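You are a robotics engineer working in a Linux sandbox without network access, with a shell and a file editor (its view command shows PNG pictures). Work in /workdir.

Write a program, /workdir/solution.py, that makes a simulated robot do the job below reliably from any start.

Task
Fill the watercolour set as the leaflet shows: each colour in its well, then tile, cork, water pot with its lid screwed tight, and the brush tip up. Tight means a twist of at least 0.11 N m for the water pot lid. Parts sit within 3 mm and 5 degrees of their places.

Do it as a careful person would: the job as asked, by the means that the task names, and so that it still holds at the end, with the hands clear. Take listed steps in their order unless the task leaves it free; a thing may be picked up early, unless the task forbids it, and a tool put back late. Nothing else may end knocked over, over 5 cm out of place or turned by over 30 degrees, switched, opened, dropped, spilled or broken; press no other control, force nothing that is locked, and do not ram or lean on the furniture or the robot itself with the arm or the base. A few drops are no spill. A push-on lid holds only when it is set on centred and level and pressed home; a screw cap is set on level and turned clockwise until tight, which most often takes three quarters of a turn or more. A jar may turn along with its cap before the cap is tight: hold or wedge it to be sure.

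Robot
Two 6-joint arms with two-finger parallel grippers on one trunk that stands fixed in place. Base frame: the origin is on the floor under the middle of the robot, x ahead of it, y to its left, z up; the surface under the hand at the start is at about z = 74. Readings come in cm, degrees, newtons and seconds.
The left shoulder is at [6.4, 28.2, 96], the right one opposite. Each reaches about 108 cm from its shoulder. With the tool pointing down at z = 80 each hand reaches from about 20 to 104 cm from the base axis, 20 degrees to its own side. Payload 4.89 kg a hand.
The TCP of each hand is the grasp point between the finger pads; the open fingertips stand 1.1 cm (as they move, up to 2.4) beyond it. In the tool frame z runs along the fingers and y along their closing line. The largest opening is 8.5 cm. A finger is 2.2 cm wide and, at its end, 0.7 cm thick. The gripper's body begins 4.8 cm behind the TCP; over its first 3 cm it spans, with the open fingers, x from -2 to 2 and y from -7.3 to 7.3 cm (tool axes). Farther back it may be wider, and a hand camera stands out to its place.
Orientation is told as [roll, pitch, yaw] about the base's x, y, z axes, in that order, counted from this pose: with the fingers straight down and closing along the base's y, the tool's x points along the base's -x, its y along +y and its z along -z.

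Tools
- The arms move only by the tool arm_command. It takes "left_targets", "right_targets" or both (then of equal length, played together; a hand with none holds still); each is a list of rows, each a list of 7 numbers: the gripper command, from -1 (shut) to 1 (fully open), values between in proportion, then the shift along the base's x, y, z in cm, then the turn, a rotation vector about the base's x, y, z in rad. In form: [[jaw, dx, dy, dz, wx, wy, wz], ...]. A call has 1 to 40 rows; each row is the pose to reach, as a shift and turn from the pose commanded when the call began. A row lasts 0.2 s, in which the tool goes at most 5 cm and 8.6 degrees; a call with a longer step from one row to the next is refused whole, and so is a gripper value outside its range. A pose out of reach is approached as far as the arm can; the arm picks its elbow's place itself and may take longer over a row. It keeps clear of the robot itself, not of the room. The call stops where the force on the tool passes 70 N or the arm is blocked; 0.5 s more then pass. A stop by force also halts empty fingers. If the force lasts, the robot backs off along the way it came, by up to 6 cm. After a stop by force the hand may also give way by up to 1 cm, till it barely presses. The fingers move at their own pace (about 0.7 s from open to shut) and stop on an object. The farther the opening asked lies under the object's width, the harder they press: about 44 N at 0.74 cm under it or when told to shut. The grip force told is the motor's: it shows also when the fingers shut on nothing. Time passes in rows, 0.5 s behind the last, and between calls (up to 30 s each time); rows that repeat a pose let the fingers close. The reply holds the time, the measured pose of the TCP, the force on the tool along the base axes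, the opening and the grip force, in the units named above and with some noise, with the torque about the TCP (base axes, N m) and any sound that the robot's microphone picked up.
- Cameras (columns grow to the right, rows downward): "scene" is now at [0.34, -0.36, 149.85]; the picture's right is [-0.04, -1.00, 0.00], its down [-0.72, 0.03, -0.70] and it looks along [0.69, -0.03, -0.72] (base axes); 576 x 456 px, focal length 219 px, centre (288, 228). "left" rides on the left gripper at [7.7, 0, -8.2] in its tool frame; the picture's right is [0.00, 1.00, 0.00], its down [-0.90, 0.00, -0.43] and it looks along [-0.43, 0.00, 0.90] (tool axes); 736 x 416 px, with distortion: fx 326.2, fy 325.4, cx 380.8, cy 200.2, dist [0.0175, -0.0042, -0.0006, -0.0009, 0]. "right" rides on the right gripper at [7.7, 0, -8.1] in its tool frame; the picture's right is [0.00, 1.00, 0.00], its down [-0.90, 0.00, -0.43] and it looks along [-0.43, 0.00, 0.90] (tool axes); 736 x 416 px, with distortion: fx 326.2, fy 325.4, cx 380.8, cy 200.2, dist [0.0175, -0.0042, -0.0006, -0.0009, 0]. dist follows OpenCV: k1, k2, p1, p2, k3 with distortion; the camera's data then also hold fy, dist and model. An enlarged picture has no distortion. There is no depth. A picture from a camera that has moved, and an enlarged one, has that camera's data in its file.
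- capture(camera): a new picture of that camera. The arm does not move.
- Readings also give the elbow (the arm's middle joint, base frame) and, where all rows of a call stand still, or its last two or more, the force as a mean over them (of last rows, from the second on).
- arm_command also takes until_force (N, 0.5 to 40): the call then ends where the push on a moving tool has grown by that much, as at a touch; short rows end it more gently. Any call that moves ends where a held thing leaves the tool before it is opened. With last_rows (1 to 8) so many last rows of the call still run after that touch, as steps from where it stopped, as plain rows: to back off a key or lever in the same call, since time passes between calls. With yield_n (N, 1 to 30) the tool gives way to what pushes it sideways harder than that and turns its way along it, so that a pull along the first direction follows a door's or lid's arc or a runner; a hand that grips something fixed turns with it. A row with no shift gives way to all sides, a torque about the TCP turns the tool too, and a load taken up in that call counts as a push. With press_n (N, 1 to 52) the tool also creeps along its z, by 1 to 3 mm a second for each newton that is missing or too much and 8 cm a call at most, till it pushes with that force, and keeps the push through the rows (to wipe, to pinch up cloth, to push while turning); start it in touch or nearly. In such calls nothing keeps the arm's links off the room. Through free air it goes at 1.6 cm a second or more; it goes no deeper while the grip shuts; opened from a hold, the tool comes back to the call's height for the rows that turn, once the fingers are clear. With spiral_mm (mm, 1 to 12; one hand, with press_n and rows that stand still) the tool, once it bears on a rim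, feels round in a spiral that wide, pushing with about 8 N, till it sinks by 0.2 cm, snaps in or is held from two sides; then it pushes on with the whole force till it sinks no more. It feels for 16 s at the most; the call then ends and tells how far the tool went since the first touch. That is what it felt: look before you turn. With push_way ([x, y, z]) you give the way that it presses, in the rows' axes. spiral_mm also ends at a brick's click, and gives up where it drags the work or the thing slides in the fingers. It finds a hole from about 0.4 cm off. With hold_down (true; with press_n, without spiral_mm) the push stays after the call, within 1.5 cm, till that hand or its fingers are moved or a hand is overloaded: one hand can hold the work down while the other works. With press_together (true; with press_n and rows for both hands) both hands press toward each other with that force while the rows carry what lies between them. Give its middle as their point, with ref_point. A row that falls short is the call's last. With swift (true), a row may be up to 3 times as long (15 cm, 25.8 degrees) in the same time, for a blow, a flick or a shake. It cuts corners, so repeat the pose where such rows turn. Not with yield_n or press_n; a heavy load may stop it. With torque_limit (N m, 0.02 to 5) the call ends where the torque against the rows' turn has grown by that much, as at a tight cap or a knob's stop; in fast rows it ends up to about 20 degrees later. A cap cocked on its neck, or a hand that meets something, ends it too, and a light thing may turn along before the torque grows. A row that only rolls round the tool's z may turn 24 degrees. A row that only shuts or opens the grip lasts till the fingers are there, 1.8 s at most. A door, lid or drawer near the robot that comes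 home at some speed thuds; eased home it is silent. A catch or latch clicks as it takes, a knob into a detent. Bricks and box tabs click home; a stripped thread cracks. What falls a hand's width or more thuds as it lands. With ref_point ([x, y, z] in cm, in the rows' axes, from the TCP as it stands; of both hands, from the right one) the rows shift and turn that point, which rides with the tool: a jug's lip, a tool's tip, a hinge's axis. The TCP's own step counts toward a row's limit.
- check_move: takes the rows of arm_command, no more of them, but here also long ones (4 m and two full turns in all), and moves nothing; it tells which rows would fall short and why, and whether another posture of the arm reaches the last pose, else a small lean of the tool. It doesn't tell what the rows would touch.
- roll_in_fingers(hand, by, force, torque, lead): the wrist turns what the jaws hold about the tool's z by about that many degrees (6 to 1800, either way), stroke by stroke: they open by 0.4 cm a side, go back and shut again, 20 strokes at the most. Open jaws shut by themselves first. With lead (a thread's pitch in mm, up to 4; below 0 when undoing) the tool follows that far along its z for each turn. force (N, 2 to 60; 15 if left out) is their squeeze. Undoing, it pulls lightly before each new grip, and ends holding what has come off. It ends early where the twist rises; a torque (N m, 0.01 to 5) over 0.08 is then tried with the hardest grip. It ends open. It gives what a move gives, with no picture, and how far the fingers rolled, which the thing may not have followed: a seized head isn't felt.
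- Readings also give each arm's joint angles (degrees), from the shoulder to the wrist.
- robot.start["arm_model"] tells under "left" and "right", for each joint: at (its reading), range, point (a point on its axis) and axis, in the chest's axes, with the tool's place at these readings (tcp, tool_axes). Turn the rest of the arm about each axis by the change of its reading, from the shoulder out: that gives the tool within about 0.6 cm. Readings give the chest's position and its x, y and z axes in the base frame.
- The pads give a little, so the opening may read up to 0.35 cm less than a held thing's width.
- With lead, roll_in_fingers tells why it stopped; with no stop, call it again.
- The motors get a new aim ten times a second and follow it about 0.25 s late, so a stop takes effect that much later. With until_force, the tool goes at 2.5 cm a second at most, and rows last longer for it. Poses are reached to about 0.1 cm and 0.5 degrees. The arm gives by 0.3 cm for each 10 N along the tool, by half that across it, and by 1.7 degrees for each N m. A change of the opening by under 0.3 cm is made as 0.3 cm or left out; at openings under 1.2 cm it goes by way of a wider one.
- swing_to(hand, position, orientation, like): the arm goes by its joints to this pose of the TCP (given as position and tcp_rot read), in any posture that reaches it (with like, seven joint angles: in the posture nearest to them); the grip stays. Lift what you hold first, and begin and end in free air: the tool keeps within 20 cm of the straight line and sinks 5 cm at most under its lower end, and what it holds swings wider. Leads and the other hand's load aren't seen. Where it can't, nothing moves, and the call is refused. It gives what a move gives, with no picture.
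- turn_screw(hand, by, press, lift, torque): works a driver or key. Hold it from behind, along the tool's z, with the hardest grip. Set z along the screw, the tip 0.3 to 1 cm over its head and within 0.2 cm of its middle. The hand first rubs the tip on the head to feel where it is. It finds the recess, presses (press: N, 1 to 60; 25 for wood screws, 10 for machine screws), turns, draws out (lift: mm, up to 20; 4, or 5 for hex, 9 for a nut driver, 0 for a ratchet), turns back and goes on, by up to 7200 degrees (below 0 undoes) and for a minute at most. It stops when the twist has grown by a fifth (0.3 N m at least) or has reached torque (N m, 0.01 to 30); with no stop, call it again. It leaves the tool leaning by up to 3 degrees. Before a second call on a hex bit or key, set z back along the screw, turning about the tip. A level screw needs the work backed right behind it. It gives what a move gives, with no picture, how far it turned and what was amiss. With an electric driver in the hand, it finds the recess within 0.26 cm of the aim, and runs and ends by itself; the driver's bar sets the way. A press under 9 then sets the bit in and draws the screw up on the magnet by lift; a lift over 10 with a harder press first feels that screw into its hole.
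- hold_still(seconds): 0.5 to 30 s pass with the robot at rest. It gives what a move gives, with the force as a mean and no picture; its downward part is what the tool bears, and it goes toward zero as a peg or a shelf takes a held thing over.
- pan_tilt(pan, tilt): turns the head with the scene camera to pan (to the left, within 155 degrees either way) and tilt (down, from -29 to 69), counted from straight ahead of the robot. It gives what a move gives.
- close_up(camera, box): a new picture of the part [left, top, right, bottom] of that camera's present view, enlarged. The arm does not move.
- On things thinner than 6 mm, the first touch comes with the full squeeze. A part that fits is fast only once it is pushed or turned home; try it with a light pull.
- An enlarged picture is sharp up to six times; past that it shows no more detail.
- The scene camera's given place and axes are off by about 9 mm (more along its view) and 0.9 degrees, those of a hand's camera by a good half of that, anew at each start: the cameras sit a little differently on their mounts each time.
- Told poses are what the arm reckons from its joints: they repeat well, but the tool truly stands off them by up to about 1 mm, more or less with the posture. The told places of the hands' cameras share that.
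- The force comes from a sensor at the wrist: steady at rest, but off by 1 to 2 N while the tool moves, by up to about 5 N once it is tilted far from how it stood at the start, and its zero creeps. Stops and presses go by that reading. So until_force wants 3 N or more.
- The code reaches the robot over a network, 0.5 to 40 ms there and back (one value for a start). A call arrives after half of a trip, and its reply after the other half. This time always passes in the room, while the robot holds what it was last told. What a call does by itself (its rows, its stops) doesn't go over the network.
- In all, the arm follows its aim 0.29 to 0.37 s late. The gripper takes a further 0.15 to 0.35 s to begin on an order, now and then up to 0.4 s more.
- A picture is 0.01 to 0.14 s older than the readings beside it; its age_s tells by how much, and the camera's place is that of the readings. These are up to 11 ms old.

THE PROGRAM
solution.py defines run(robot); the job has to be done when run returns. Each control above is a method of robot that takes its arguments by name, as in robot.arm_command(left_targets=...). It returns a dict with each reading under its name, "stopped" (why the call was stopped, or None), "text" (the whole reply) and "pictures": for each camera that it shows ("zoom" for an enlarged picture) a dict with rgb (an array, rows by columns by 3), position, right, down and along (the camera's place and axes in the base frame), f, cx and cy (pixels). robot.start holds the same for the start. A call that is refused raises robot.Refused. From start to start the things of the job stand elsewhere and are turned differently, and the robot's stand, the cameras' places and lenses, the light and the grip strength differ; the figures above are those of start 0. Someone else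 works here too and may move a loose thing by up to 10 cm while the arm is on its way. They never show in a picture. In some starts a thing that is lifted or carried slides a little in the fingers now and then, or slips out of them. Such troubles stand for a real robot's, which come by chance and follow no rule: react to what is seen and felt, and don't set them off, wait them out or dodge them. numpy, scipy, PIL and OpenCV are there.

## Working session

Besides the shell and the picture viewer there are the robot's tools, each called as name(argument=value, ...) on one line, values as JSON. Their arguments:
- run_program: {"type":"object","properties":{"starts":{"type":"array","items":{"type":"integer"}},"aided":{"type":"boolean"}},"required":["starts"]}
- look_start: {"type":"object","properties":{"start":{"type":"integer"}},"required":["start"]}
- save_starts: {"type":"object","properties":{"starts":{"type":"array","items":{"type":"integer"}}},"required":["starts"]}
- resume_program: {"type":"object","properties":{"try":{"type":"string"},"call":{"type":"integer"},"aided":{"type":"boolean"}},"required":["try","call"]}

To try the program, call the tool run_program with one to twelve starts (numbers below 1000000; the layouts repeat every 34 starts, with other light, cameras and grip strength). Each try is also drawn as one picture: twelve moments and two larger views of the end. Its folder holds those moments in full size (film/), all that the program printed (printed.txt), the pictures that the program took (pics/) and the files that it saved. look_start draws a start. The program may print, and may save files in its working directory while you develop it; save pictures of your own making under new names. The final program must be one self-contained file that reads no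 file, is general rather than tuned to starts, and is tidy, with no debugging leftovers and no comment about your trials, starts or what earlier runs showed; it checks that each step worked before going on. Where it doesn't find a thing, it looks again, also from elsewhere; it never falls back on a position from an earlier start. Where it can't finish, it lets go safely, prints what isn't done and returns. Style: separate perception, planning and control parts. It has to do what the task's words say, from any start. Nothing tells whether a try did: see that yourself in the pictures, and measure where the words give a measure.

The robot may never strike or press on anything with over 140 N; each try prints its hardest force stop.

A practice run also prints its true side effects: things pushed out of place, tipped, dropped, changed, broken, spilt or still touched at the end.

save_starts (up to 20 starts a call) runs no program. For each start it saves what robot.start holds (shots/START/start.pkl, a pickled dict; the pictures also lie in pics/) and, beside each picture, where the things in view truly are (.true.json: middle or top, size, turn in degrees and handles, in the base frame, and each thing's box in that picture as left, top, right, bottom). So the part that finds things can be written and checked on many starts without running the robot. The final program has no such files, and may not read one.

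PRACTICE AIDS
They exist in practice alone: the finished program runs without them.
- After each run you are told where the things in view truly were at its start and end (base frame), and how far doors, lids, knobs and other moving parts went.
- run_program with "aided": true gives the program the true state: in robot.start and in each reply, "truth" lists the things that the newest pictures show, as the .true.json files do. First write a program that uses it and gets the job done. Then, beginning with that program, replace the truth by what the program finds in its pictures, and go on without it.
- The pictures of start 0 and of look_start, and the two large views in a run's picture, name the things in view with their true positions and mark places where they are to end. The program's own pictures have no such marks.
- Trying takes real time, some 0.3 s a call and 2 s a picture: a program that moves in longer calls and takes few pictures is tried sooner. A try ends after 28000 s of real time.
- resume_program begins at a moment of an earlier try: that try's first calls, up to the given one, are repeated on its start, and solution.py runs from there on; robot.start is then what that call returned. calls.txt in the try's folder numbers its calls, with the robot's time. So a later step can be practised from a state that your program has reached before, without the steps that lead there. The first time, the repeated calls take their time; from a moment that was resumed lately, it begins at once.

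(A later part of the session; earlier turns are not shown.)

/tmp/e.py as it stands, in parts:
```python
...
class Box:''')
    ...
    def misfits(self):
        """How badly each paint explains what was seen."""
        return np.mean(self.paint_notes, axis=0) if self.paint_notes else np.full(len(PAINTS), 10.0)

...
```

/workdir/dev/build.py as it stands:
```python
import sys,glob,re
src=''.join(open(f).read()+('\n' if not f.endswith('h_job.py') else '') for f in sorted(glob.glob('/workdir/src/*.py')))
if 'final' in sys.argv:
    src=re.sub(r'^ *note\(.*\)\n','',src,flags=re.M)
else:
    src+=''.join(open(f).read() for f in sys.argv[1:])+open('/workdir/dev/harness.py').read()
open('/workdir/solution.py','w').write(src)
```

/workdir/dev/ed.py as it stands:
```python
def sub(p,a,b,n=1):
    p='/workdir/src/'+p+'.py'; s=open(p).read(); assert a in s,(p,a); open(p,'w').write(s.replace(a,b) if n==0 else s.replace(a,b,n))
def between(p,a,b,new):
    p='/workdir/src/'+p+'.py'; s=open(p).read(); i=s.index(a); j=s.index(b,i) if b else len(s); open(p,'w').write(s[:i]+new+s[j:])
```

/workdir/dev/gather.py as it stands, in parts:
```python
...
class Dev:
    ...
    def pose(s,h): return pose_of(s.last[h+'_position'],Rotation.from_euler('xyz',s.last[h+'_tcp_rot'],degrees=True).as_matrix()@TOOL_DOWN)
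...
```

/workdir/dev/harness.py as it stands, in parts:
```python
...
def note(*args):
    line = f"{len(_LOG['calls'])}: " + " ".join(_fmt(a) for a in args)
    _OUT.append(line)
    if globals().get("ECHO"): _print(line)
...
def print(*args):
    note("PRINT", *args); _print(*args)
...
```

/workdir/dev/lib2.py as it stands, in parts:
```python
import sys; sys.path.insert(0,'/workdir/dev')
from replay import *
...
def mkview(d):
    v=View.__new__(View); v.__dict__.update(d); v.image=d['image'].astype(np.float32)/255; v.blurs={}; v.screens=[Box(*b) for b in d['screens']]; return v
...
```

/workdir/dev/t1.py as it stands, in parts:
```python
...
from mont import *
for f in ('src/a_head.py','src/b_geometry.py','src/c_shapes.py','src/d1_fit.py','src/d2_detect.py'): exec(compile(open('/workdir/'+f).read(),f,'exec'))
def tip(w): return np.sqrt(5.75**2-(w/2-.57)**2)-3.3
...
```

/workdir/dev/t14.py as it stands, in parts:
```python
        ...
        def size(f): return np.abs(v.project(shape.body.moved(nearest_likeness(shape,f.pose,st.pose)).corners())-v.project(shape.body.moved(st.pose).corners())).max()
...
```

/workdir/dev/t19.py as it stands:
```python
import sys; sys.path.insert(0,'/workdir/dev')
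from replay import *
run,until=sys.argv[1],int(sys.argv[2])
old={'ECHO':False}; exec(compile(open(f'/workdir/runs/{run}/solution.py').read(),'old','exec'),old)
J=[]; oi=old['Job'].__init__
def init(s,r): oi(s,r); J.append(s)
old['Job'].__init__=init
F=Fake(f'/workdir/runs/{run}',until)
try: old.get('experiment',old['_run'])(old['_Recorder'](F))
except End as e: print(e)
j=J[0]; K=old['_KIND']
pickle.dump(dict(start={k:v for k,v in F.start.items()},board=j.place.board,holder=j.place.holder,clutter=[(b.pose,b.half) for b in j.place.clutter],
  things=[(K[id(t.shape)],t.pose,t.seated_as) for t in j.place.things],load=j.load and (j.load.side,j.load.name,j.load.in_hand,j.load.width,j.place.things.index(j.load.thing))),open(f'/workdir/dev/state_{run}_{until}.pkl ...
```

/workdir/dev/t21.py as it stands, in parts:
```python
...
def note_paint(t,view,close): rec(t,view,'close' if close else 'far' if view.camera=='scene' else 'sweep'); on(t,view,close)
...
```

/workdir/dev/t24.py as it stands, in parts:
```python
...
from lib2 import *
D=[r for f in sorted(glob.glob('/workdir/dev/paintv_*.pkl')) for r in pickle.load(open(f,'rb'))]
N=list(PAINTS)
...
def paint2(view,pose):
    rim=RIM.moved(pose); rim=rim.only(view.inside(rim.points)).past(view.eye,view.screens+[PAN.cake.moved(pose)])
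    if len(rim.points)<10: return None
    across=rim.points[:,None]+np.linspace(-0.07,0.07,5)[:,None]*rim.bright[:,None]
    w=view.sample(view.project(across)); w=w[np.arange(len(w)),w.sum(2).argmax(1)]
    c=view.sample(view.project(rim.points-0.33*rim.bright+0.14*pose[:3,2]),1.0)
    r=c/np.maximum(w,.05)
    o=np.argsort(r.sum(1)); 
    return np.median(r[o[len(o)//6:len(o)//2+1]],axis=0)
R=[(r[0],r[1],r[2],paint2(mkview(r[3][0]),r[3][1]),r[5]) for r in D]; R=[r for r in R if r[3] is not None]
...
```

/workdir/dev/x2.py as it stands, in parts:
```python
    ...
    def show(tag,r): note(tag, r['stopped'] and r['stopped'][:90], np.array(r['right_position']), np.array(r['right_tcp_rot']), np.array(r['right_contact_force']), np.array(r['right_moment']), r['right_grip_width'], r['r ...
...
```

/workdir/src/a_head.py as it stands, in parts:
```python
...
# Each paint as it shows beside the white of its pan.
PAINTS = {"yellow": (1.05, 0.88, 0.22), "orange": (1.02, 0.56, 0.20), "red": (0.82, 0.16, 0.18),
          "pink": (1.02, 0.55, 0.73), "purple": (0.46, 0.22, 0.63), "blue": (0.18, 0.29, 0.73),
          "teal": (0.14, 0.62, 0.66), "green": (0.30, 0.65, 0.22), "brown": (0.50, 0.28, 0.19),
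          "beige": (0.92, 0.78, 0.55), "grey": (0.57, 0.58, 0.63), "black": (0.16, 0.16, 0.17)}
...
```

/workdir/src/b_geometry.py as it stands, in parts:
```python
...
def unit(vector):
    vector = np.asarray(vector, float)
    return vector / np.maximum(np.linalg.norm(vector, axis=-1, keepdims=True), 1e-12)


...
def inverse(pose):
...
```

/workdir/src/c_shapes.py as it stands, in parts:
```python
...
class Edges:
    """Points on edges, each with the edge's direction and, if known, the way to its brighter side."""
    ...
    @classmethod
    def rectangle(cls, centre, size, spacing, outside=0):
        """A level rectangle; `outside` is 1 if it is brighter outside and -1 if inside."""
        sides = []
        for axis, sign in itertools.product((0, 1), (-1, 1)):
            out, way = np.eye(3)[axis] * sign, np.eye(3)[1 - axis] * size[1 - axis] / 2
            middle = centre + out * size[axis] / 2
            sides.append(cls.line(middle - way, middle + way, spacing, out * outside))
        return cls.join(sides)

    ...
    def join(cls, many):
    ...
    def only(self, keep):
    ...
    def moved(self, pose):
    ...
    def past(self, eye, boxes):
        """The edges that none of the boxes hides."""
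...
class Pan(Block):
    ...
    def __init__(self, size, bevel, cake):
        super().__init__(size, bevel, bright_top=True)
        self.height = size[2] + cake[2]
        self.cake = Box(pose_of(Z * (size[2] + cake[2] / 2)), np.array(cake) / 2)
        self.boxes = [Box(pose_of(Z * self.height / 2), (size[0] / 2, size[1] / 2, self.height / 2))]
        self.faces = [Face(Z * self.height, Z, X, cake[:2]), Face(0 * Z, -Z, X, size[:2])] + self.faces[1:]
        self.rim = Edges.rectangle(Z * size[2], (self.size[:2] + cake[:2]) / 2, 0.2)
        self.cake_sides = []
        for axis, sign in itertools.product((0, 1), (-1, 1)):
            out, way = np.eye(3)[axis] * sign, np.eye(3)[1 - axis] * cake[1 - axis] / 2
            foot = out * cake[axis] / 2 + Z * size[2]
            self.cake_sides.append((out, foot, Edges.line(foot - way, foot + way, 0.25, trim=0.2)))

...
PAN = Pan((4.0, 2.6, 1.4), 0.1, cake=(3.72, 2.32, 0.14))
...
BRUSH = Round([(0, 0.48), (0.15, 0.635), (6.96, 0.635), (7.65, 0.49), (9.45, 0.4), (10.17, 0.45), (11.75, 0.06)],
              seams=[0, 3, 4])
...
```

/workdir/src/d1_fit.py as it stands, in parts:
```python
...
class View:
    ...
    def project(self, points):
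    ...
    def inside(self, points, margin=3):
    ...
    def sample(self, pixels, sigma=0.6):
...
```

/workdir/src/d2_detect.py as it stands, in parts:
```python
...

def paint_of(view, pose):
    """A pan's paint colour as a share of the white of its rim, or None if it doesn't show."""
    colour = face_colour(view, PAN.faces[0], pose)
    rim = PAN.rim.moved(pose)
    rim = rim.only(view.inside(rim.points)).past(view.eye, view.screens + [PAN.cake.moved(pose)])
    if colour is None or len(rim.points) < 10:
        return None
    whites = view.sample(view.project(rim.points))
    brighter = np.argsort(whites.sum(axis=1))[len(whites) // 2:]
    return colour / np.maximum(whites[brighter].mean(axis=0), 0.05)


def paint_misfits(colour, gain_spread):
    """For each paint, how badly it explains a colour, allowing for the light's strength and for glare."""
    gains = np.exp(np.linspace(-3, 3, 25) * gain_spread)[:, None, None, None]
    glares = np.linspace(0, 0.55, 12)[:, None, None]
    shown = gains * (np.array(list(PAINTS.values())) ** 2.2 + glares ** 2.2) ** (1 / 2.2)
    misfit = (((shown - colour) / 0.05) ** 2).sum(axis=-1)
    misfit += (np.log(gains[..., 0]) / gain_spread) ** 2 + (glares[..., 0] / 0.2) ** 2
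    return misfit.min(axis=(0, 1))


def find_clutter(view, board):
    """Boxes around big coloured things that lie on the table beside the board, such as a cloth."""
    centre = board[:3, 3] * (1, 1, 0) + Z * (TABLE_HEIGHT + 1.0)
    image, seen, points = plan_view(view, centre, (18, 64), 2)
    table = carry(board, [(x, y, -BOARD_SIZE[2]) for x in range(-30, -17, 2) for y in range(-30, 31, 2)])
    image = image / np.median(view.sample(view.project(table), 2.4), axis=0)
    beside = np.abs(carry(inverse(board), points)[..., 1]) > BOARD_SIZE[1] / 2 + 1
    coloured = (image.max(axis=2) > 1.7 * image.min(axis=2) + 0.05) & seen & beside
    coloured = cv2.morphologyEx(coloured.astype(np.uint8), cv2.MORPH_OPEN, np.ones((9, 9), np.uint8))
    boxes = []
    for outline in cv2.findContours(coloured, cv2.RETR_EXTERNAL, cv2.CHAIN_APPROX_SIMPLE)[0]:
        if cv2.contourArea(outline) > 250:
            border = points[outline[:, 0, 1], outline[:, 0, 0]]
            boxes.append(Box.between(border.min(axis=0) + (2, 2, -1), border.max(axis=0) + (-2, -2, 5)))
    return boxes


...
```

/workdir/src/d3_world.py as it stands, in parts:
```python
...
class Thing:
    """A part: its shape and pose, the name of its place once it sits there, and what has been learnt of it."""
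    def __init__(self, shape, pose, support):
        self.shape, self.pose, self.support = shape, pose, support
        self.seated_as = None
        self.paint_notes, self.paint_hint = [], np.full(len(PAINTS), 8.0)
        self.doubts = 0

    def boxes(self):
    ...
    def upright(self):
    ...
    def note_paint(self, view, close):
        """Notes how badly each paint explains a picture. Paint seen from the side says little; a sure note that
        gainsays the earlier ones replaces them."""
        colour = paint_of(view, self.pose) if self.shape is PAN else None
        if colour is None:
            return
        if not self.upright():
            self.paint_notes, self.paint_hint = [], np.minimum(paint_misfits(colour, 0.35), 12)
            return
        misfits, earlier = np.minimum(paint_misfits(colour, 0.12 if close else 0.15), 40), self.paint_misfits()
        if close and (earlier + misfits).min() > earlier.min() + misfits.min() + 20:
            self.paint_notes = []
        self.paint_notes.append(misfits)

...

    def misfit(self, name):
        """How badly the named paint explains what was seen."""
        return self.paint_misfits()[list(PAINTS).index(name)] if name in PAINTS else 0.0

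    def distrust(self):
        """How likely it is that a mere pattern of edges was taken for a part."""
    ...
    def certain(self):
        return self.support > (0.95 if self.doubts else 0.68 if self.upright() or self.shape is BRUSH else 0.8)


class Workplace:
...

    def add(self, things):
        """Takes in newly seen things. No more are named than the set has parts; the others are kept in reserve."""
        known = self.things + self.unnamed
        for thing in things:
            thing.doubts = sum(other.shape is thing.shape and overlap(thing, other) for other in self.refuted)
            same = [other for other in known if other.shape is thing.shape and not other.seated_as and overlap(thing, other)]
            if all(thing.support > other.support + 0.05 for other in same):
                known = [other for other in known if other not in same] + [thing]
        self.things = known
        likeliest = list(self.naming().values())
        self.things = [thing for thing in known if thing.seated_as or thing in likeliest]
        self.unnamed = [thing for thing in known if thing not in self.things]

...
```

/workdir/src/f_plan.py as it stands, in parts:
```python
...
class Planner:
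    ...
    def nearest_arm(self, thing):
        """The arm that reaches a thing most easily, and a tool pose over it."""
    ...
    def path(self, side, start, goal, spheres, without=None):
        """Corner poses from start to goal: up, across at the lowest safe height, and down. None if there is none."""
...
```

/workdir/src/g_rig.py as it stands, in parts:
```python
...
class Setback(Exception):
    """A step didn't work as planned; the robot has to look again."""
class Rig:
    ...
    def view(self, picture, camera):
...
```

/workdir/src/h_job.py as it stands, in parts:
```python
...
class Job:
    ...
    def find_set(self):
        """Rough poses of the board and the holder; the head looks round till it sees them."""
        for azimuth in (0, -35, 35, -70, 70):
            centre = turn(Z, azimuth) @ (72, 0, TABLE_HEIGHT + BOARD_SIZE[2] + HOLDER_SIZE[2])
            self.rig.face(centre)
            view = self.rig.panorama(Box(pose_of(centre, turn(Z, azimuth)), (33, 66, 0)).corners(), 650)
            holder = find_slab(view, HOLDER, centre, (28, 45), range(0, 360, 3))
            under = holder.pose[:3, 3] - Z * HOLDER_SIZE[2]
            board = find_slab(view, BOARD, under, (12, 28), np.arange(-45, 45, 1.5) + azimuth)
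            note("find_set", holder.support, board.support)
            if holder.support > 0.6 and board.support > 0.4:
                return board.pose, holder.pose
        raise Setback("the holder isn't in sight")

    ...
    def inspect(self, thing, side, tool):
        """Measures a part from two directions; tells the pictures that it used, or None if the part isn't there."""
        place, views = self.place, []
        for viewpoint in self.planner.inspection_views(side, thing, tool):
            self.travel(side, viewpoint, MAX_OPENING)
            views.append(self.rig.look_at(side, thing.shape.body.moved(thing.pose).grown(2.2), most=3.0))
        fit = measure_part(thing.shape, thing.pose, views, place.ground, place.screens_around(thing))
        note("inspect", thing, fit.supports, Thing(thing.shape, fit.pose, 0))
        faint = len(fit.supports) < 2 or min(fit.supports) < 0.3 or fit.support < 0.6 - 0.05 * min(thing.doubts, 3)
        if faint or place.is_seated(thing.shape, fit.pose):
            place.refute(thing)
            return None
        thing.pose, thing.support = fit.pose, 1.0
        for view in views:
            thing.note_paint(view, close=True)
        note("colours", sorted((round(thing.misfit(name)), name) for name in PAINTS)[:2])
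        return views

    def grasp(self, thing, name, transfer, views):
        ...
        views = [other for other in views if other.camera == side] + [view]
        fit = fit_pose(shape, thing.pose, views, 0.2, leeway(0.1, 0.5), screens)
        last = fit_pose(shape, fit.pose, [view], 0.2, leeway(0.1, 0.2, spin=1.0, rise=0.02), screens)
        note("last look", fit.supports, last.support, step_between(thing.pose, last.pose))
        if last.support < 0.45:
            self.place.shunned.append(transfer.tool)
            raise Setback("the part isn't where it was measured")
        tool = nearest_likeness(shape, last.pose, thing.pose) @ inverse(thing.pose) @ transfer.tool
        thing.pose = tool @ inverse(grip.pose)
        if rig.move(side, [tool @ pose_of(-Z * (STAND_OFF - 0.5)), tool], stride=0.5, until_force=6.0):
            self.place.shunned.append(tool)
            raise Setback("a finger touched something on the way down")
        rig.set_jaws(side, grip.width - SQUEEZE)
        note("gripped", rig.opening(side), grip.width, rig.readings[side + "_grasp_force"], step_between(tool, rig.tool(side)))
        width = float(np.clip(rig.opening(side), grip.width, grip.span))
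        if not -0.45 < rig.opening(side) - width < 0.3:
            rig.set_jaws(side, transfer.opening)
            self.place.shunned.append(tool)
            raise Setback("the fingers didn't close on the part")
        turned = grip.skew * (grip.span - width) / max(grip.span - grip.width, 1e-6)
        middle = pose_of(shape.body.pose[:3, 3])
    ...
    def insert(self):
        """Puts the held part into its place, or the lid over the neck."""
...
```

```bash
cd /workdir && python3 - <<'EOF'
exec(open('/workdir/dev/ed.py').read())
between('a_head','''PAINTS = {''','''TABLE_HEIGHT''','''PAINTS = {"yellow": (0.96, 0.80, 0.17), "orange": (0.92, 0.50, 0.20), "red": (0.71, 0.18, 0.20),
          "pink": (0.93, 0.51, 0.71), "purple": (0.40, 0.26, 0.61), "blue": (0.20, 0.33, 0.74),
          "teal": (0.17, 0.58, 0.62), "green": (0.28, 0.58, 0.22), "brown": (0.47, 0.29, 0.21),
          "beige": (0.86, 0.74, 0.56), "grey": (0.53, 0.54, 0.60), "black": (0.19, 0.19, 0.20)}

''')
sub('c_shapes','''        self.rim = Edges.rectangle(Z * size[2], (self.size[:2] + cake[:2]) / 2, 0.2)
''','''        self.rim = Edges.rectangle(Z * size[2], (self.size[:2] + cake[:2]) / 2, 0.2, outside=1, trim=0.35)
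''')
sub('c_shapes','''    def rectangle(cls, centre, size, spacing, outside=0):''','''    def rectangle(cls, centre, size, spacing, outside=0, trim=0.12):''')
sub('c_shapes','''spacing, out * outside))''','''spacing, out * outside, trim))''')
between('d2_detect','''def paint_of(view, pose):''','''def find_clutter''','''def paint_of(view, pose):
    """A pan's paint colour as a share of the white of the rim right beside it, or None if it doesn't show."""
    rim = PAN.rim.moved(pose)
    rim = rim.only(view.inside(rim.points)).past(view.eye, view.screens + [PAN.cake.moved(pose)])
    if len(rim.points) < 10 or unit(view.eye - pose[:3, 3]) @ pose[:3, 2] < 0.25:
        return None
    across = view.sample(view.project(rim.points[:, None] + np.linspace(-0.07, 0.07, 5)[:, None] * rim.bright[:, None]))
    whites = across[np.arange(len(across)), across.sum(axis=2).argmax(axis=1)]
    paints = view.sample(view.project(rim.points - 0.33 * rim.bright + 2 * PAN.cake.half[2] * pose[:3, 2]), 1.0)
    shares = paints / np.maximum(whites, 0.05)
    darker = np.argsort(shares.sum(axis=1))[len(shares) // 6:len(shares) // 2 + 1]
    return np.median(shares[darker], axis=0)


def paint_misfits(colour, gain_spread):
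    """For each paint, how badly it explains a colour, allowing for the light's strength and for glare."""
    gains = np.exp(np.linspace(-3, 3, 25) * gain_spread)[:, None, None, None]
    glares = np.linspace(0, 0.55, 12)[:, None, None]
    shown = gains * (np.array(list(PAINTS.values())) ** 2.2 + glares ** 2.2) ** (1 / 2.2)
    misfit = (((shown - colour) / 0.05) ** 2).sum(axis=-1)
    misfit += (np.log(gains[..., 0]) / gain_spread) ** 2 + (glares[..., 0] / 0.2) ** 2
    return misfit.min(axis=(0, 1))


''')
between('d3_world','''        misfits, earlier = np.minimum(''','''    def misfit(self, name):''','''        misfits = np.minimum(paint_misfits(colour, 0.07), 25) if close else 0.6 * np.minimum(paint_misfits(colour, 0.12), 25)
        earlier = self.paint_misfits()
        if close and (earlier + misfits).min() > earlier.min() + misfits.min() + 10:
            self.paint_notes = []
        self.paint_notes.append(misfits)

    def paint_misfits(self):
        """The likeliest paint's mean misfit, and for the others what all notes together hold against them."""
        if not self.paint_notes:
            return self.paint_hint
        total = np.sum(self.paint_notes, axis=0)
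        return total - total.min() * (1 - 1 / len(self.paint_notes))

''')
sub('d3_world','''        self.doubts = 0
''','''        self.doubts, self.inspected = 0, False
''')
sub('d3_world','''        return self.support > (0.95 if self.doubts else 0.68 if self.upright() or self.shape is BRUSH else 0.8)''',
'''        least = 0.68 if self.upright() or self.shape is BRUSH else 0.8
        return self.inspected or (self.support > least and not self.doubts)''')
sub('d3_world','''            if all(thing.support > other.support + 0.05 for other in same):''','''            if all(thing.distrust() < other.distrust() - 1.5 and not other.inspected for other in same):''')
sub('d3_world','''    def add(self, things):''','''    def rival(self, name):
        """A pan not yet inspected that is taken for a paint which the named pan might show as well; or None."""
        naming = self.naming()
        thing = naming[name]
        return next((other for paint, other in naming.items() if name in PAINTS and paint in PAINTS and not other.inspected
                     and thing.misfit(paint) < thing.misfit(name) + 12 and thing.upright()), None)

    def add(self, things):''')
sub('h_job','''        thing.pose, thing.support = fit.pose, 1.0
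''','''        thing.pose, thing.support, thing.inspected = fit.pose, 1.0, True
''')
sub('h_job','''            return None
        if thing.misfit(name) > 25''','''            return None
        rival = place.rival(name)
        if rival:
            note("PRINT rival", rival)
            self.inspect(rival, *planner.nearest_arm(rival))
            return None
        if thing.misfit(name) > 25''')
sub('h_job','''        thing.pose = tool @ inverse(grip.pose)
''','''        thing.pose = tool @ inverse(grip.pose)
        thing.note_paint(view, close=True)
        if self.place.naming().get(name) is not thing:
            raise Setback("the pan shows another paint from close by")
''')
EOF
cat > dev/t25.py <<'EOF'
import sys; sys.path.insert(0,'/workdir/dev')
from lib2 import *
D=[r for f in sorted(glob.glob('/workdir/dev/paintv_*.pkl')) for r in pickle.load(open(f,'rb'))]
N=list(PAINTS); T={}
for r in D:
    t=T.setdefault((r[0],r[1]),[Thing(PAN,None,1),[]]); t[0].pose=r[3][1]; n=len(t[0].paint_notes)
    t[0].note_paint(mkview(r[3][0]),r[2] in('close','last'))
    if len(t[0].paint_notes)<=n: print('reset/none',r[:3])
    m=t[0].paint_misfits().copy(); own=m[N.index(r[1])]; m[N.index(r[1])]=999; t[1].append((r[2],own,m.min()-own,N[m.argmin()]))
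for name in N:
    rows=[v[1] for k,v in T.items() if k[1]==name]
    far=[x for r in rows for x in r if x[0]=='far']; cl=[[x for x in r if x[0]=='close'][1] for r in rows]; la=[[x for x in r if x[0]=='last'][0] for r in rows]
    print('%-7s'%name,*['%s own<%4.1f margin %s'%(k,max(x[1] for x in v),' '.join('%.0f%s'%(x[2],x[3][:3]) for x in sorted(v,key=lambda x:x[2])[:2])) for k,v in(('far',far),('close',cl),('last',la))],sep=' | ')
EOF
python3 dev/t25.py
```

```text
yellow  | far own< 2.5 margin 13ora 13ora | close own< 4.8 margin 38bei 40bei | last own< 3.9 margin 62bei 65beiTraceback (most recent call last):
  File "/workdir/dev/t25.py", line 12, in <module>
    far=[x for r in rows for x in r if x[0]=='far']; cl=[[x for x in r if x[0]=='close'][1] for r in rows]; la=[[x for x in r if x[0]=='last'][0] for r in rows]
                                                                                                                ~~~~~~~~~~~~~~~~~~~~~~~~~~~~~~^^^
IndexError: list index out of range
```

```bash
cd /workdir && sed -i "s/la=\[\[x for x in r if x\[0\]=='last'\]\[0\] for r in rows\]/la=[x for r in rows for x in r if x[0]=='last']/; s/\[\[x for x in r if x\[0\]=='close'\]\[1\] for r in rows\]/[[x for x in r if x[0]=='close'][:2][-1] for r in rows]/" dev/t25.py && python3 dev/t25.py
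```

```text
yellow  | far own< 2.5 margin 13ora 13ora | close own< 4.8 margin 38bei 40bei | last own< 3.9 margin 62bei 65bei
orange  | far own< 2.7 margin 4yel 5yel | close own< 2.6 margin 37yel 46red | last own< 2.5 margin 59yel 70red
red     | far own< 1.5 margin 6ora 9ora | close own< 1.9 margin 45bro 48bro | last own< 1.5 margin 65bro 67bro
pink    | far own< 3.6 margin 8red 9red | close own< 1.9 margin 36red 39red | last own< 2.6 margin 47red 51red
purple  | far own< 2.1 margin 7blu 8blu | close own< 2.7 margin 32blu 33blu | last own< 2.1 margin 47blu 48blu
blue    | far own< 1.7 margin 12pur 13yel | close own< 2.9 margin 36pur 38pur | last own< 2.3 margin 50pur 63pur
teal    | far own< 1.4 margin 14yel 14yel | close own< 1.8 margin 47gre 61blu | last own< 1.8 margin 70gre 79blu
green   | far own< 2.3 margin 13yel 13yel | close own< 2.6 margin 55gre 57gre | last own< 2.8 margin 70gre 79gre
brown   | far own< 1.4 margin 4red 4red | close own< 2.4 margin 19red 34red | last own< 1.9 margin 40red 48red
beige   | far own< 3.2 margin 5bro 6bro | close own< 3.6 margin 20bro 37bro | last own< 2.8 margin 34bro 51bro
grey    | far own< 2.0 margin 5bla 5bla | close own< 1.6 margin 15bla 17bla | last own< 1.3 margin 24bla 24bla
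black   | far own< 3.8 margin -3gre -2gre | close own< 2.5 margin 20bro 23bro | last own< 2.4 margin 27bro 39bro
```

```bash
cd /workdir && python3 dev/build.py && wc -l src/* solution.py
```

```text
    40 src/a_head.py
   116 src/b_geometry.py
   248 src/c_shapes.py
   200 src/d1_fit.py
   299 src/d2_detect.py
   190 src/d3_world.py
    85 src/e_kin.py
   367 src/f_plan.py
   157 src/g_rig.py
   543 src/h_job.py
  2312 solution.py
  4557 total
```

run_program(starts=[41,43,47])

```text
start 41: the program ran to its end; ended at 672 s after 344 calls; force stops 0; side effects: none; picture: runs/017_start41/film.png
truly, at the start (base frame, cm): pan holder middle [74.6, -12.0, 76.0], turned -90.0 degrees; yellow paint pan middle [51.1, -26.7, 74.8], turned -129.0 degrees; orange paint pan middle [89.8, 14.2, 75.7], turned -160.0 degrees; red paint pan middle [83.4, -37.8, 75.7], turned -25.0 degrees; pink paint pan middle [61.8, 12.1, 75.4], turned 155.0 degrees; purple paint pan middle [61.2, -44.4, 75.3], turned 25.0 degrees; blue paint pan middle [65.9, 25.9, 75.7], turned -59.0 degrees; teal paint pan middle [77.0, 9.9, 75.7], turned 159.0 degrees; green paint pan middle [69.6, -44.0, 75.7], turned 93.0 degrees; brown paint pan middle [94.6, 20.5, 75.4], turned -52.0 degrees; beige paint pan middle [61.1, -53.1, 74.8], turned 9.0 degrees; grey paint pan middle [91.4, -31.5, 75.7], turned -20.0 degrees; black paint pan middle [61.4, 19.4, 75.2], turned -176.0 degrees; mixing tile middle [87.1, 26.0, 75.7], turned -101.0 degrees; cork dabbing block middle [88.9, 3.4, 76.0], turned 111.0 degrees; square water pot middle [94.4, -41.7, 76.8], turned 149.0 degrees
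truly, at the end (base frame, cm): pan holder middle [74.6, -11.9, 76.0], turned -90.0 degrees; yellow paint pan middle [81.1, -0.9, 77.2], turned -90.0 degrees; orange paint pan middle [81.1, -5.3, 77.2], turned -90.0 degrees; red paint pan middle [81.1, -9.8, 77.2], turned -90.0 degrees; pink paint pan middle [81.0, -14.2, 77.2], turned 90.0 degrees; purple paint pan middle [81.0, -18.5, 77.2], turned 90.0 degrees; blue paint pan middle [81.1, -23.0, 77.2], turned -90.0 degrees; teal paint pan middle [75.5, -0.9, 77.2], turned 90.0 degrees; green paint pan middle [75.5, -5.4, 77.2], turned 90.0 degrees; brown paint pan middle [75.4, -9.7, 77.2], turned -90.0 degrees; beige paint pan middle [75.4, -14.1, 77.2], turned 90.0 degrees; grey paint pan middle [75.5, -18.6, 77.2], turned -90.0 degrees; black paint pan middle [75.5, -22.9, 77.2], turned 90.0 degrees; mixing tile middle [69.1, -3.7, 77.2], turned 90.0 degrees; cork dabbing block middle [69.0, -12.1, 77.5], turned 90.0 degrees; square water pot middle [69.1, -18.5, 78.4], turned 179.0 degrees
The set is filled.
real 461 cpu 37

start 43: the program ran to its end; ended at 678 s after 352 calls; force stops 0; side effects: none; picture: runs/017_start43/film.png
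truly, at the start (base frame, cm): pan holder middle [69.6, -12.0, 76.0], turned -90.0 degrees; yellow paint pan middle [57.7, -49.5, 75.7], turned -169.0 degrees; orange paint pan middle [69.8, 21.3, 75.7], turned -50.0 degrees; red paint pan middle [74.2, -42.5, 75.7], turned -163.0 degrees; pink paint pan middle [55.8, -4.7, 75.3], turned 42.0 degrees; purple paint pan middle [51.5, -26.7, 74.8], turned 21.0 degrees; blue paint pan middle [55.5, 21.5, 75.3], turned 177.0 degrees; teal paint pan middle [70.5, 5.8, 75.7], turned 176.0 degrees; green paint pan middle [62.0, -30.4, 75.7], turned 150.0 degrees; brown paint pan middle [89.8, 22.2, 75.3], turned 93.0 degrees; beige paint pan middle [76.4, -49.0, 75.7], turned -99.0 degrees; grey paint pan middle [83.8, -27.3, 75.7], turned -90.0 degrees; black paint pan middle [51.8, 17.2, 74.8], turned 48.0 degrees; mixing tile middle [82.3, 13.0, 75.7], turned -122.0 degrees; cork dabbing block middle [85.5, -0.4, 76.0], turned -119.0 degrees; square water pot middle [83.3, -50.4, 76.9], turned -141.0 degrees
truly, at the end (base frame, cm): pan holder middle [69.6, -11.9, 76.0], turned -90.0 degrees; yellow paint pan middle [76.1, -0.9, 77.2], turned -90.0 degrees; orange paint pan middle [76.1, -5.3, 77.2], turned -90.0 degrees; red paint pan middle [76.1, -9.7, 77.2], turned -90.0 degrees; pink paint pan middle [76.1, -14.1, 77.2], turned 90.0 degrees; purple paint pan middle [76.1, -18.5, 77.2], turned 90.0 degrees; blue paint pan middle [76.1, -22.9, 77.2], turned -90.0 degrees; teal paint pan middle [70.5, -0.9, 77.2], turned 90.0 degrees; green paint pan middle [70.4, -5.3, 77.2], turned 90.0 degrees; brown paint pan middle [70.4, -9.7, 77.2], turned 90.0 degrees; beige paint pan middle [70.5, -14.1, 77.2], turned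 -90.0 degrees; grey paint pan middle [70.4, -18.5, 77.2], turned -90.0 degrees; black paint pan middle [70.4, -22.9, 77.2], turned 90.0 degrees; mixing tile middle [64.1, -3.7, 77.2], turned 90.0 degrees; cork dabbing block middle [64.0, -12.1, 77.5], turned -90.0 degrees; square water pot middle [64.0, -18.5, 78.4], turned -91.0 degrees
The set is filled.
real 471 cpu 41

start 47: the program ran to its end; ended at 668 s after 360 calls; force stops 0; side effects: none; picture: runs/017_start47/film.png
truly, at the start (base frame, cm): pan holder middle [79.6, -22.0, 76.0], turned -90.0 degrees; yellow paint pan middle [60.8, -45.6, 74.8], turned 64.0 degrees; orange paint pan middle [80.5, 20.8, 74.8], turned 14.0 degrees; red paint pan middle [88.8, -65.0, 74.8], turned -7.0 degrees; pink paint pan middle [69.9, -1.3, 75.7], turned 40.0 degrees; purple paint pan middle [75.1, -53.6, 75.7], turned -3.0 degrees; blue paint pan middle [72.5, 5.9, 75.7], turned 67.0 degrees; teal paint pan middle [87.8, 1.3, 75.7], turned 179.0 degrees; green paint pan middle [68.8, -49.2, 75.7], turned -144.0 degrees; brown paint pan middle [79.6, -0.3, 75.7], turned 157.0 degrees; beige paint pan middle [88.1, -54.6, 75.7], turned -153.0 degrees; grey paint pan middle [93.9, -32.4, 75.7], turned 176.0 degrees; black paint pan middle [66.7, 10.8, 75.3], turned 0.0 degrees; mixing tile middle [91.0, 12.4, 75.7], turned -39.0 degrees; cork dabbing block middle [94.0, -4.4, 76.0], turned -80.0 degrees; square water pot middle [100.5, -55.5, 76.6], turned 95.0 degrees
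truly, at the end (base frame, cm): pan holder middle [79.7, -21.9, 76.0], turned -90.0 degrees; yellow paint pan middle [86.1, -10.9, 77.2], turned 90.0 degrees; orange paint pan middle [86.0, -15.3, 77.2], turned 90.0 degrees; red paint pan middle [86.0, -19.7, 77.2], turned 90.0 degrees; pink paint pan middle [86.0, -24.1, 77.2], turned 90.0 degrees; purple paint pan middle [86.0, -28.5, 77.2], turned 90.0 degrees; blue paint pan middle [86.1, -32.9, 77.2], turned 90.0 degrees; teal paint pan middle [80.4, -10.9, 77.2], turned 90.0 degrees; green paint pan middle [80.4, -15.3, 77.2], turned -90.0 degrees; brown paint pan middle [80.5, -19.7, 77.2], turned 90.0 degrees; beige paint pan middle [80.4, -24.1, 77.2], turned -90.0 degrees; grey paint pan middle [80.4, -28.6, 77.2], turned 90.0 degrees; black paint pan middle [80.4, -32.9, 77.2], turned -90.0 degrees; mixing tile middle [74.1, -13.7, 77.2], turned -90.0 degrees; cork dabbing block middle [74.0, -22.1, 77.5], turned -90.0 degrees; square water pot middle [74.1, -28.5, 78.4], turned 89.0 degrees
The set is filled.
real 468 cpu 40
```

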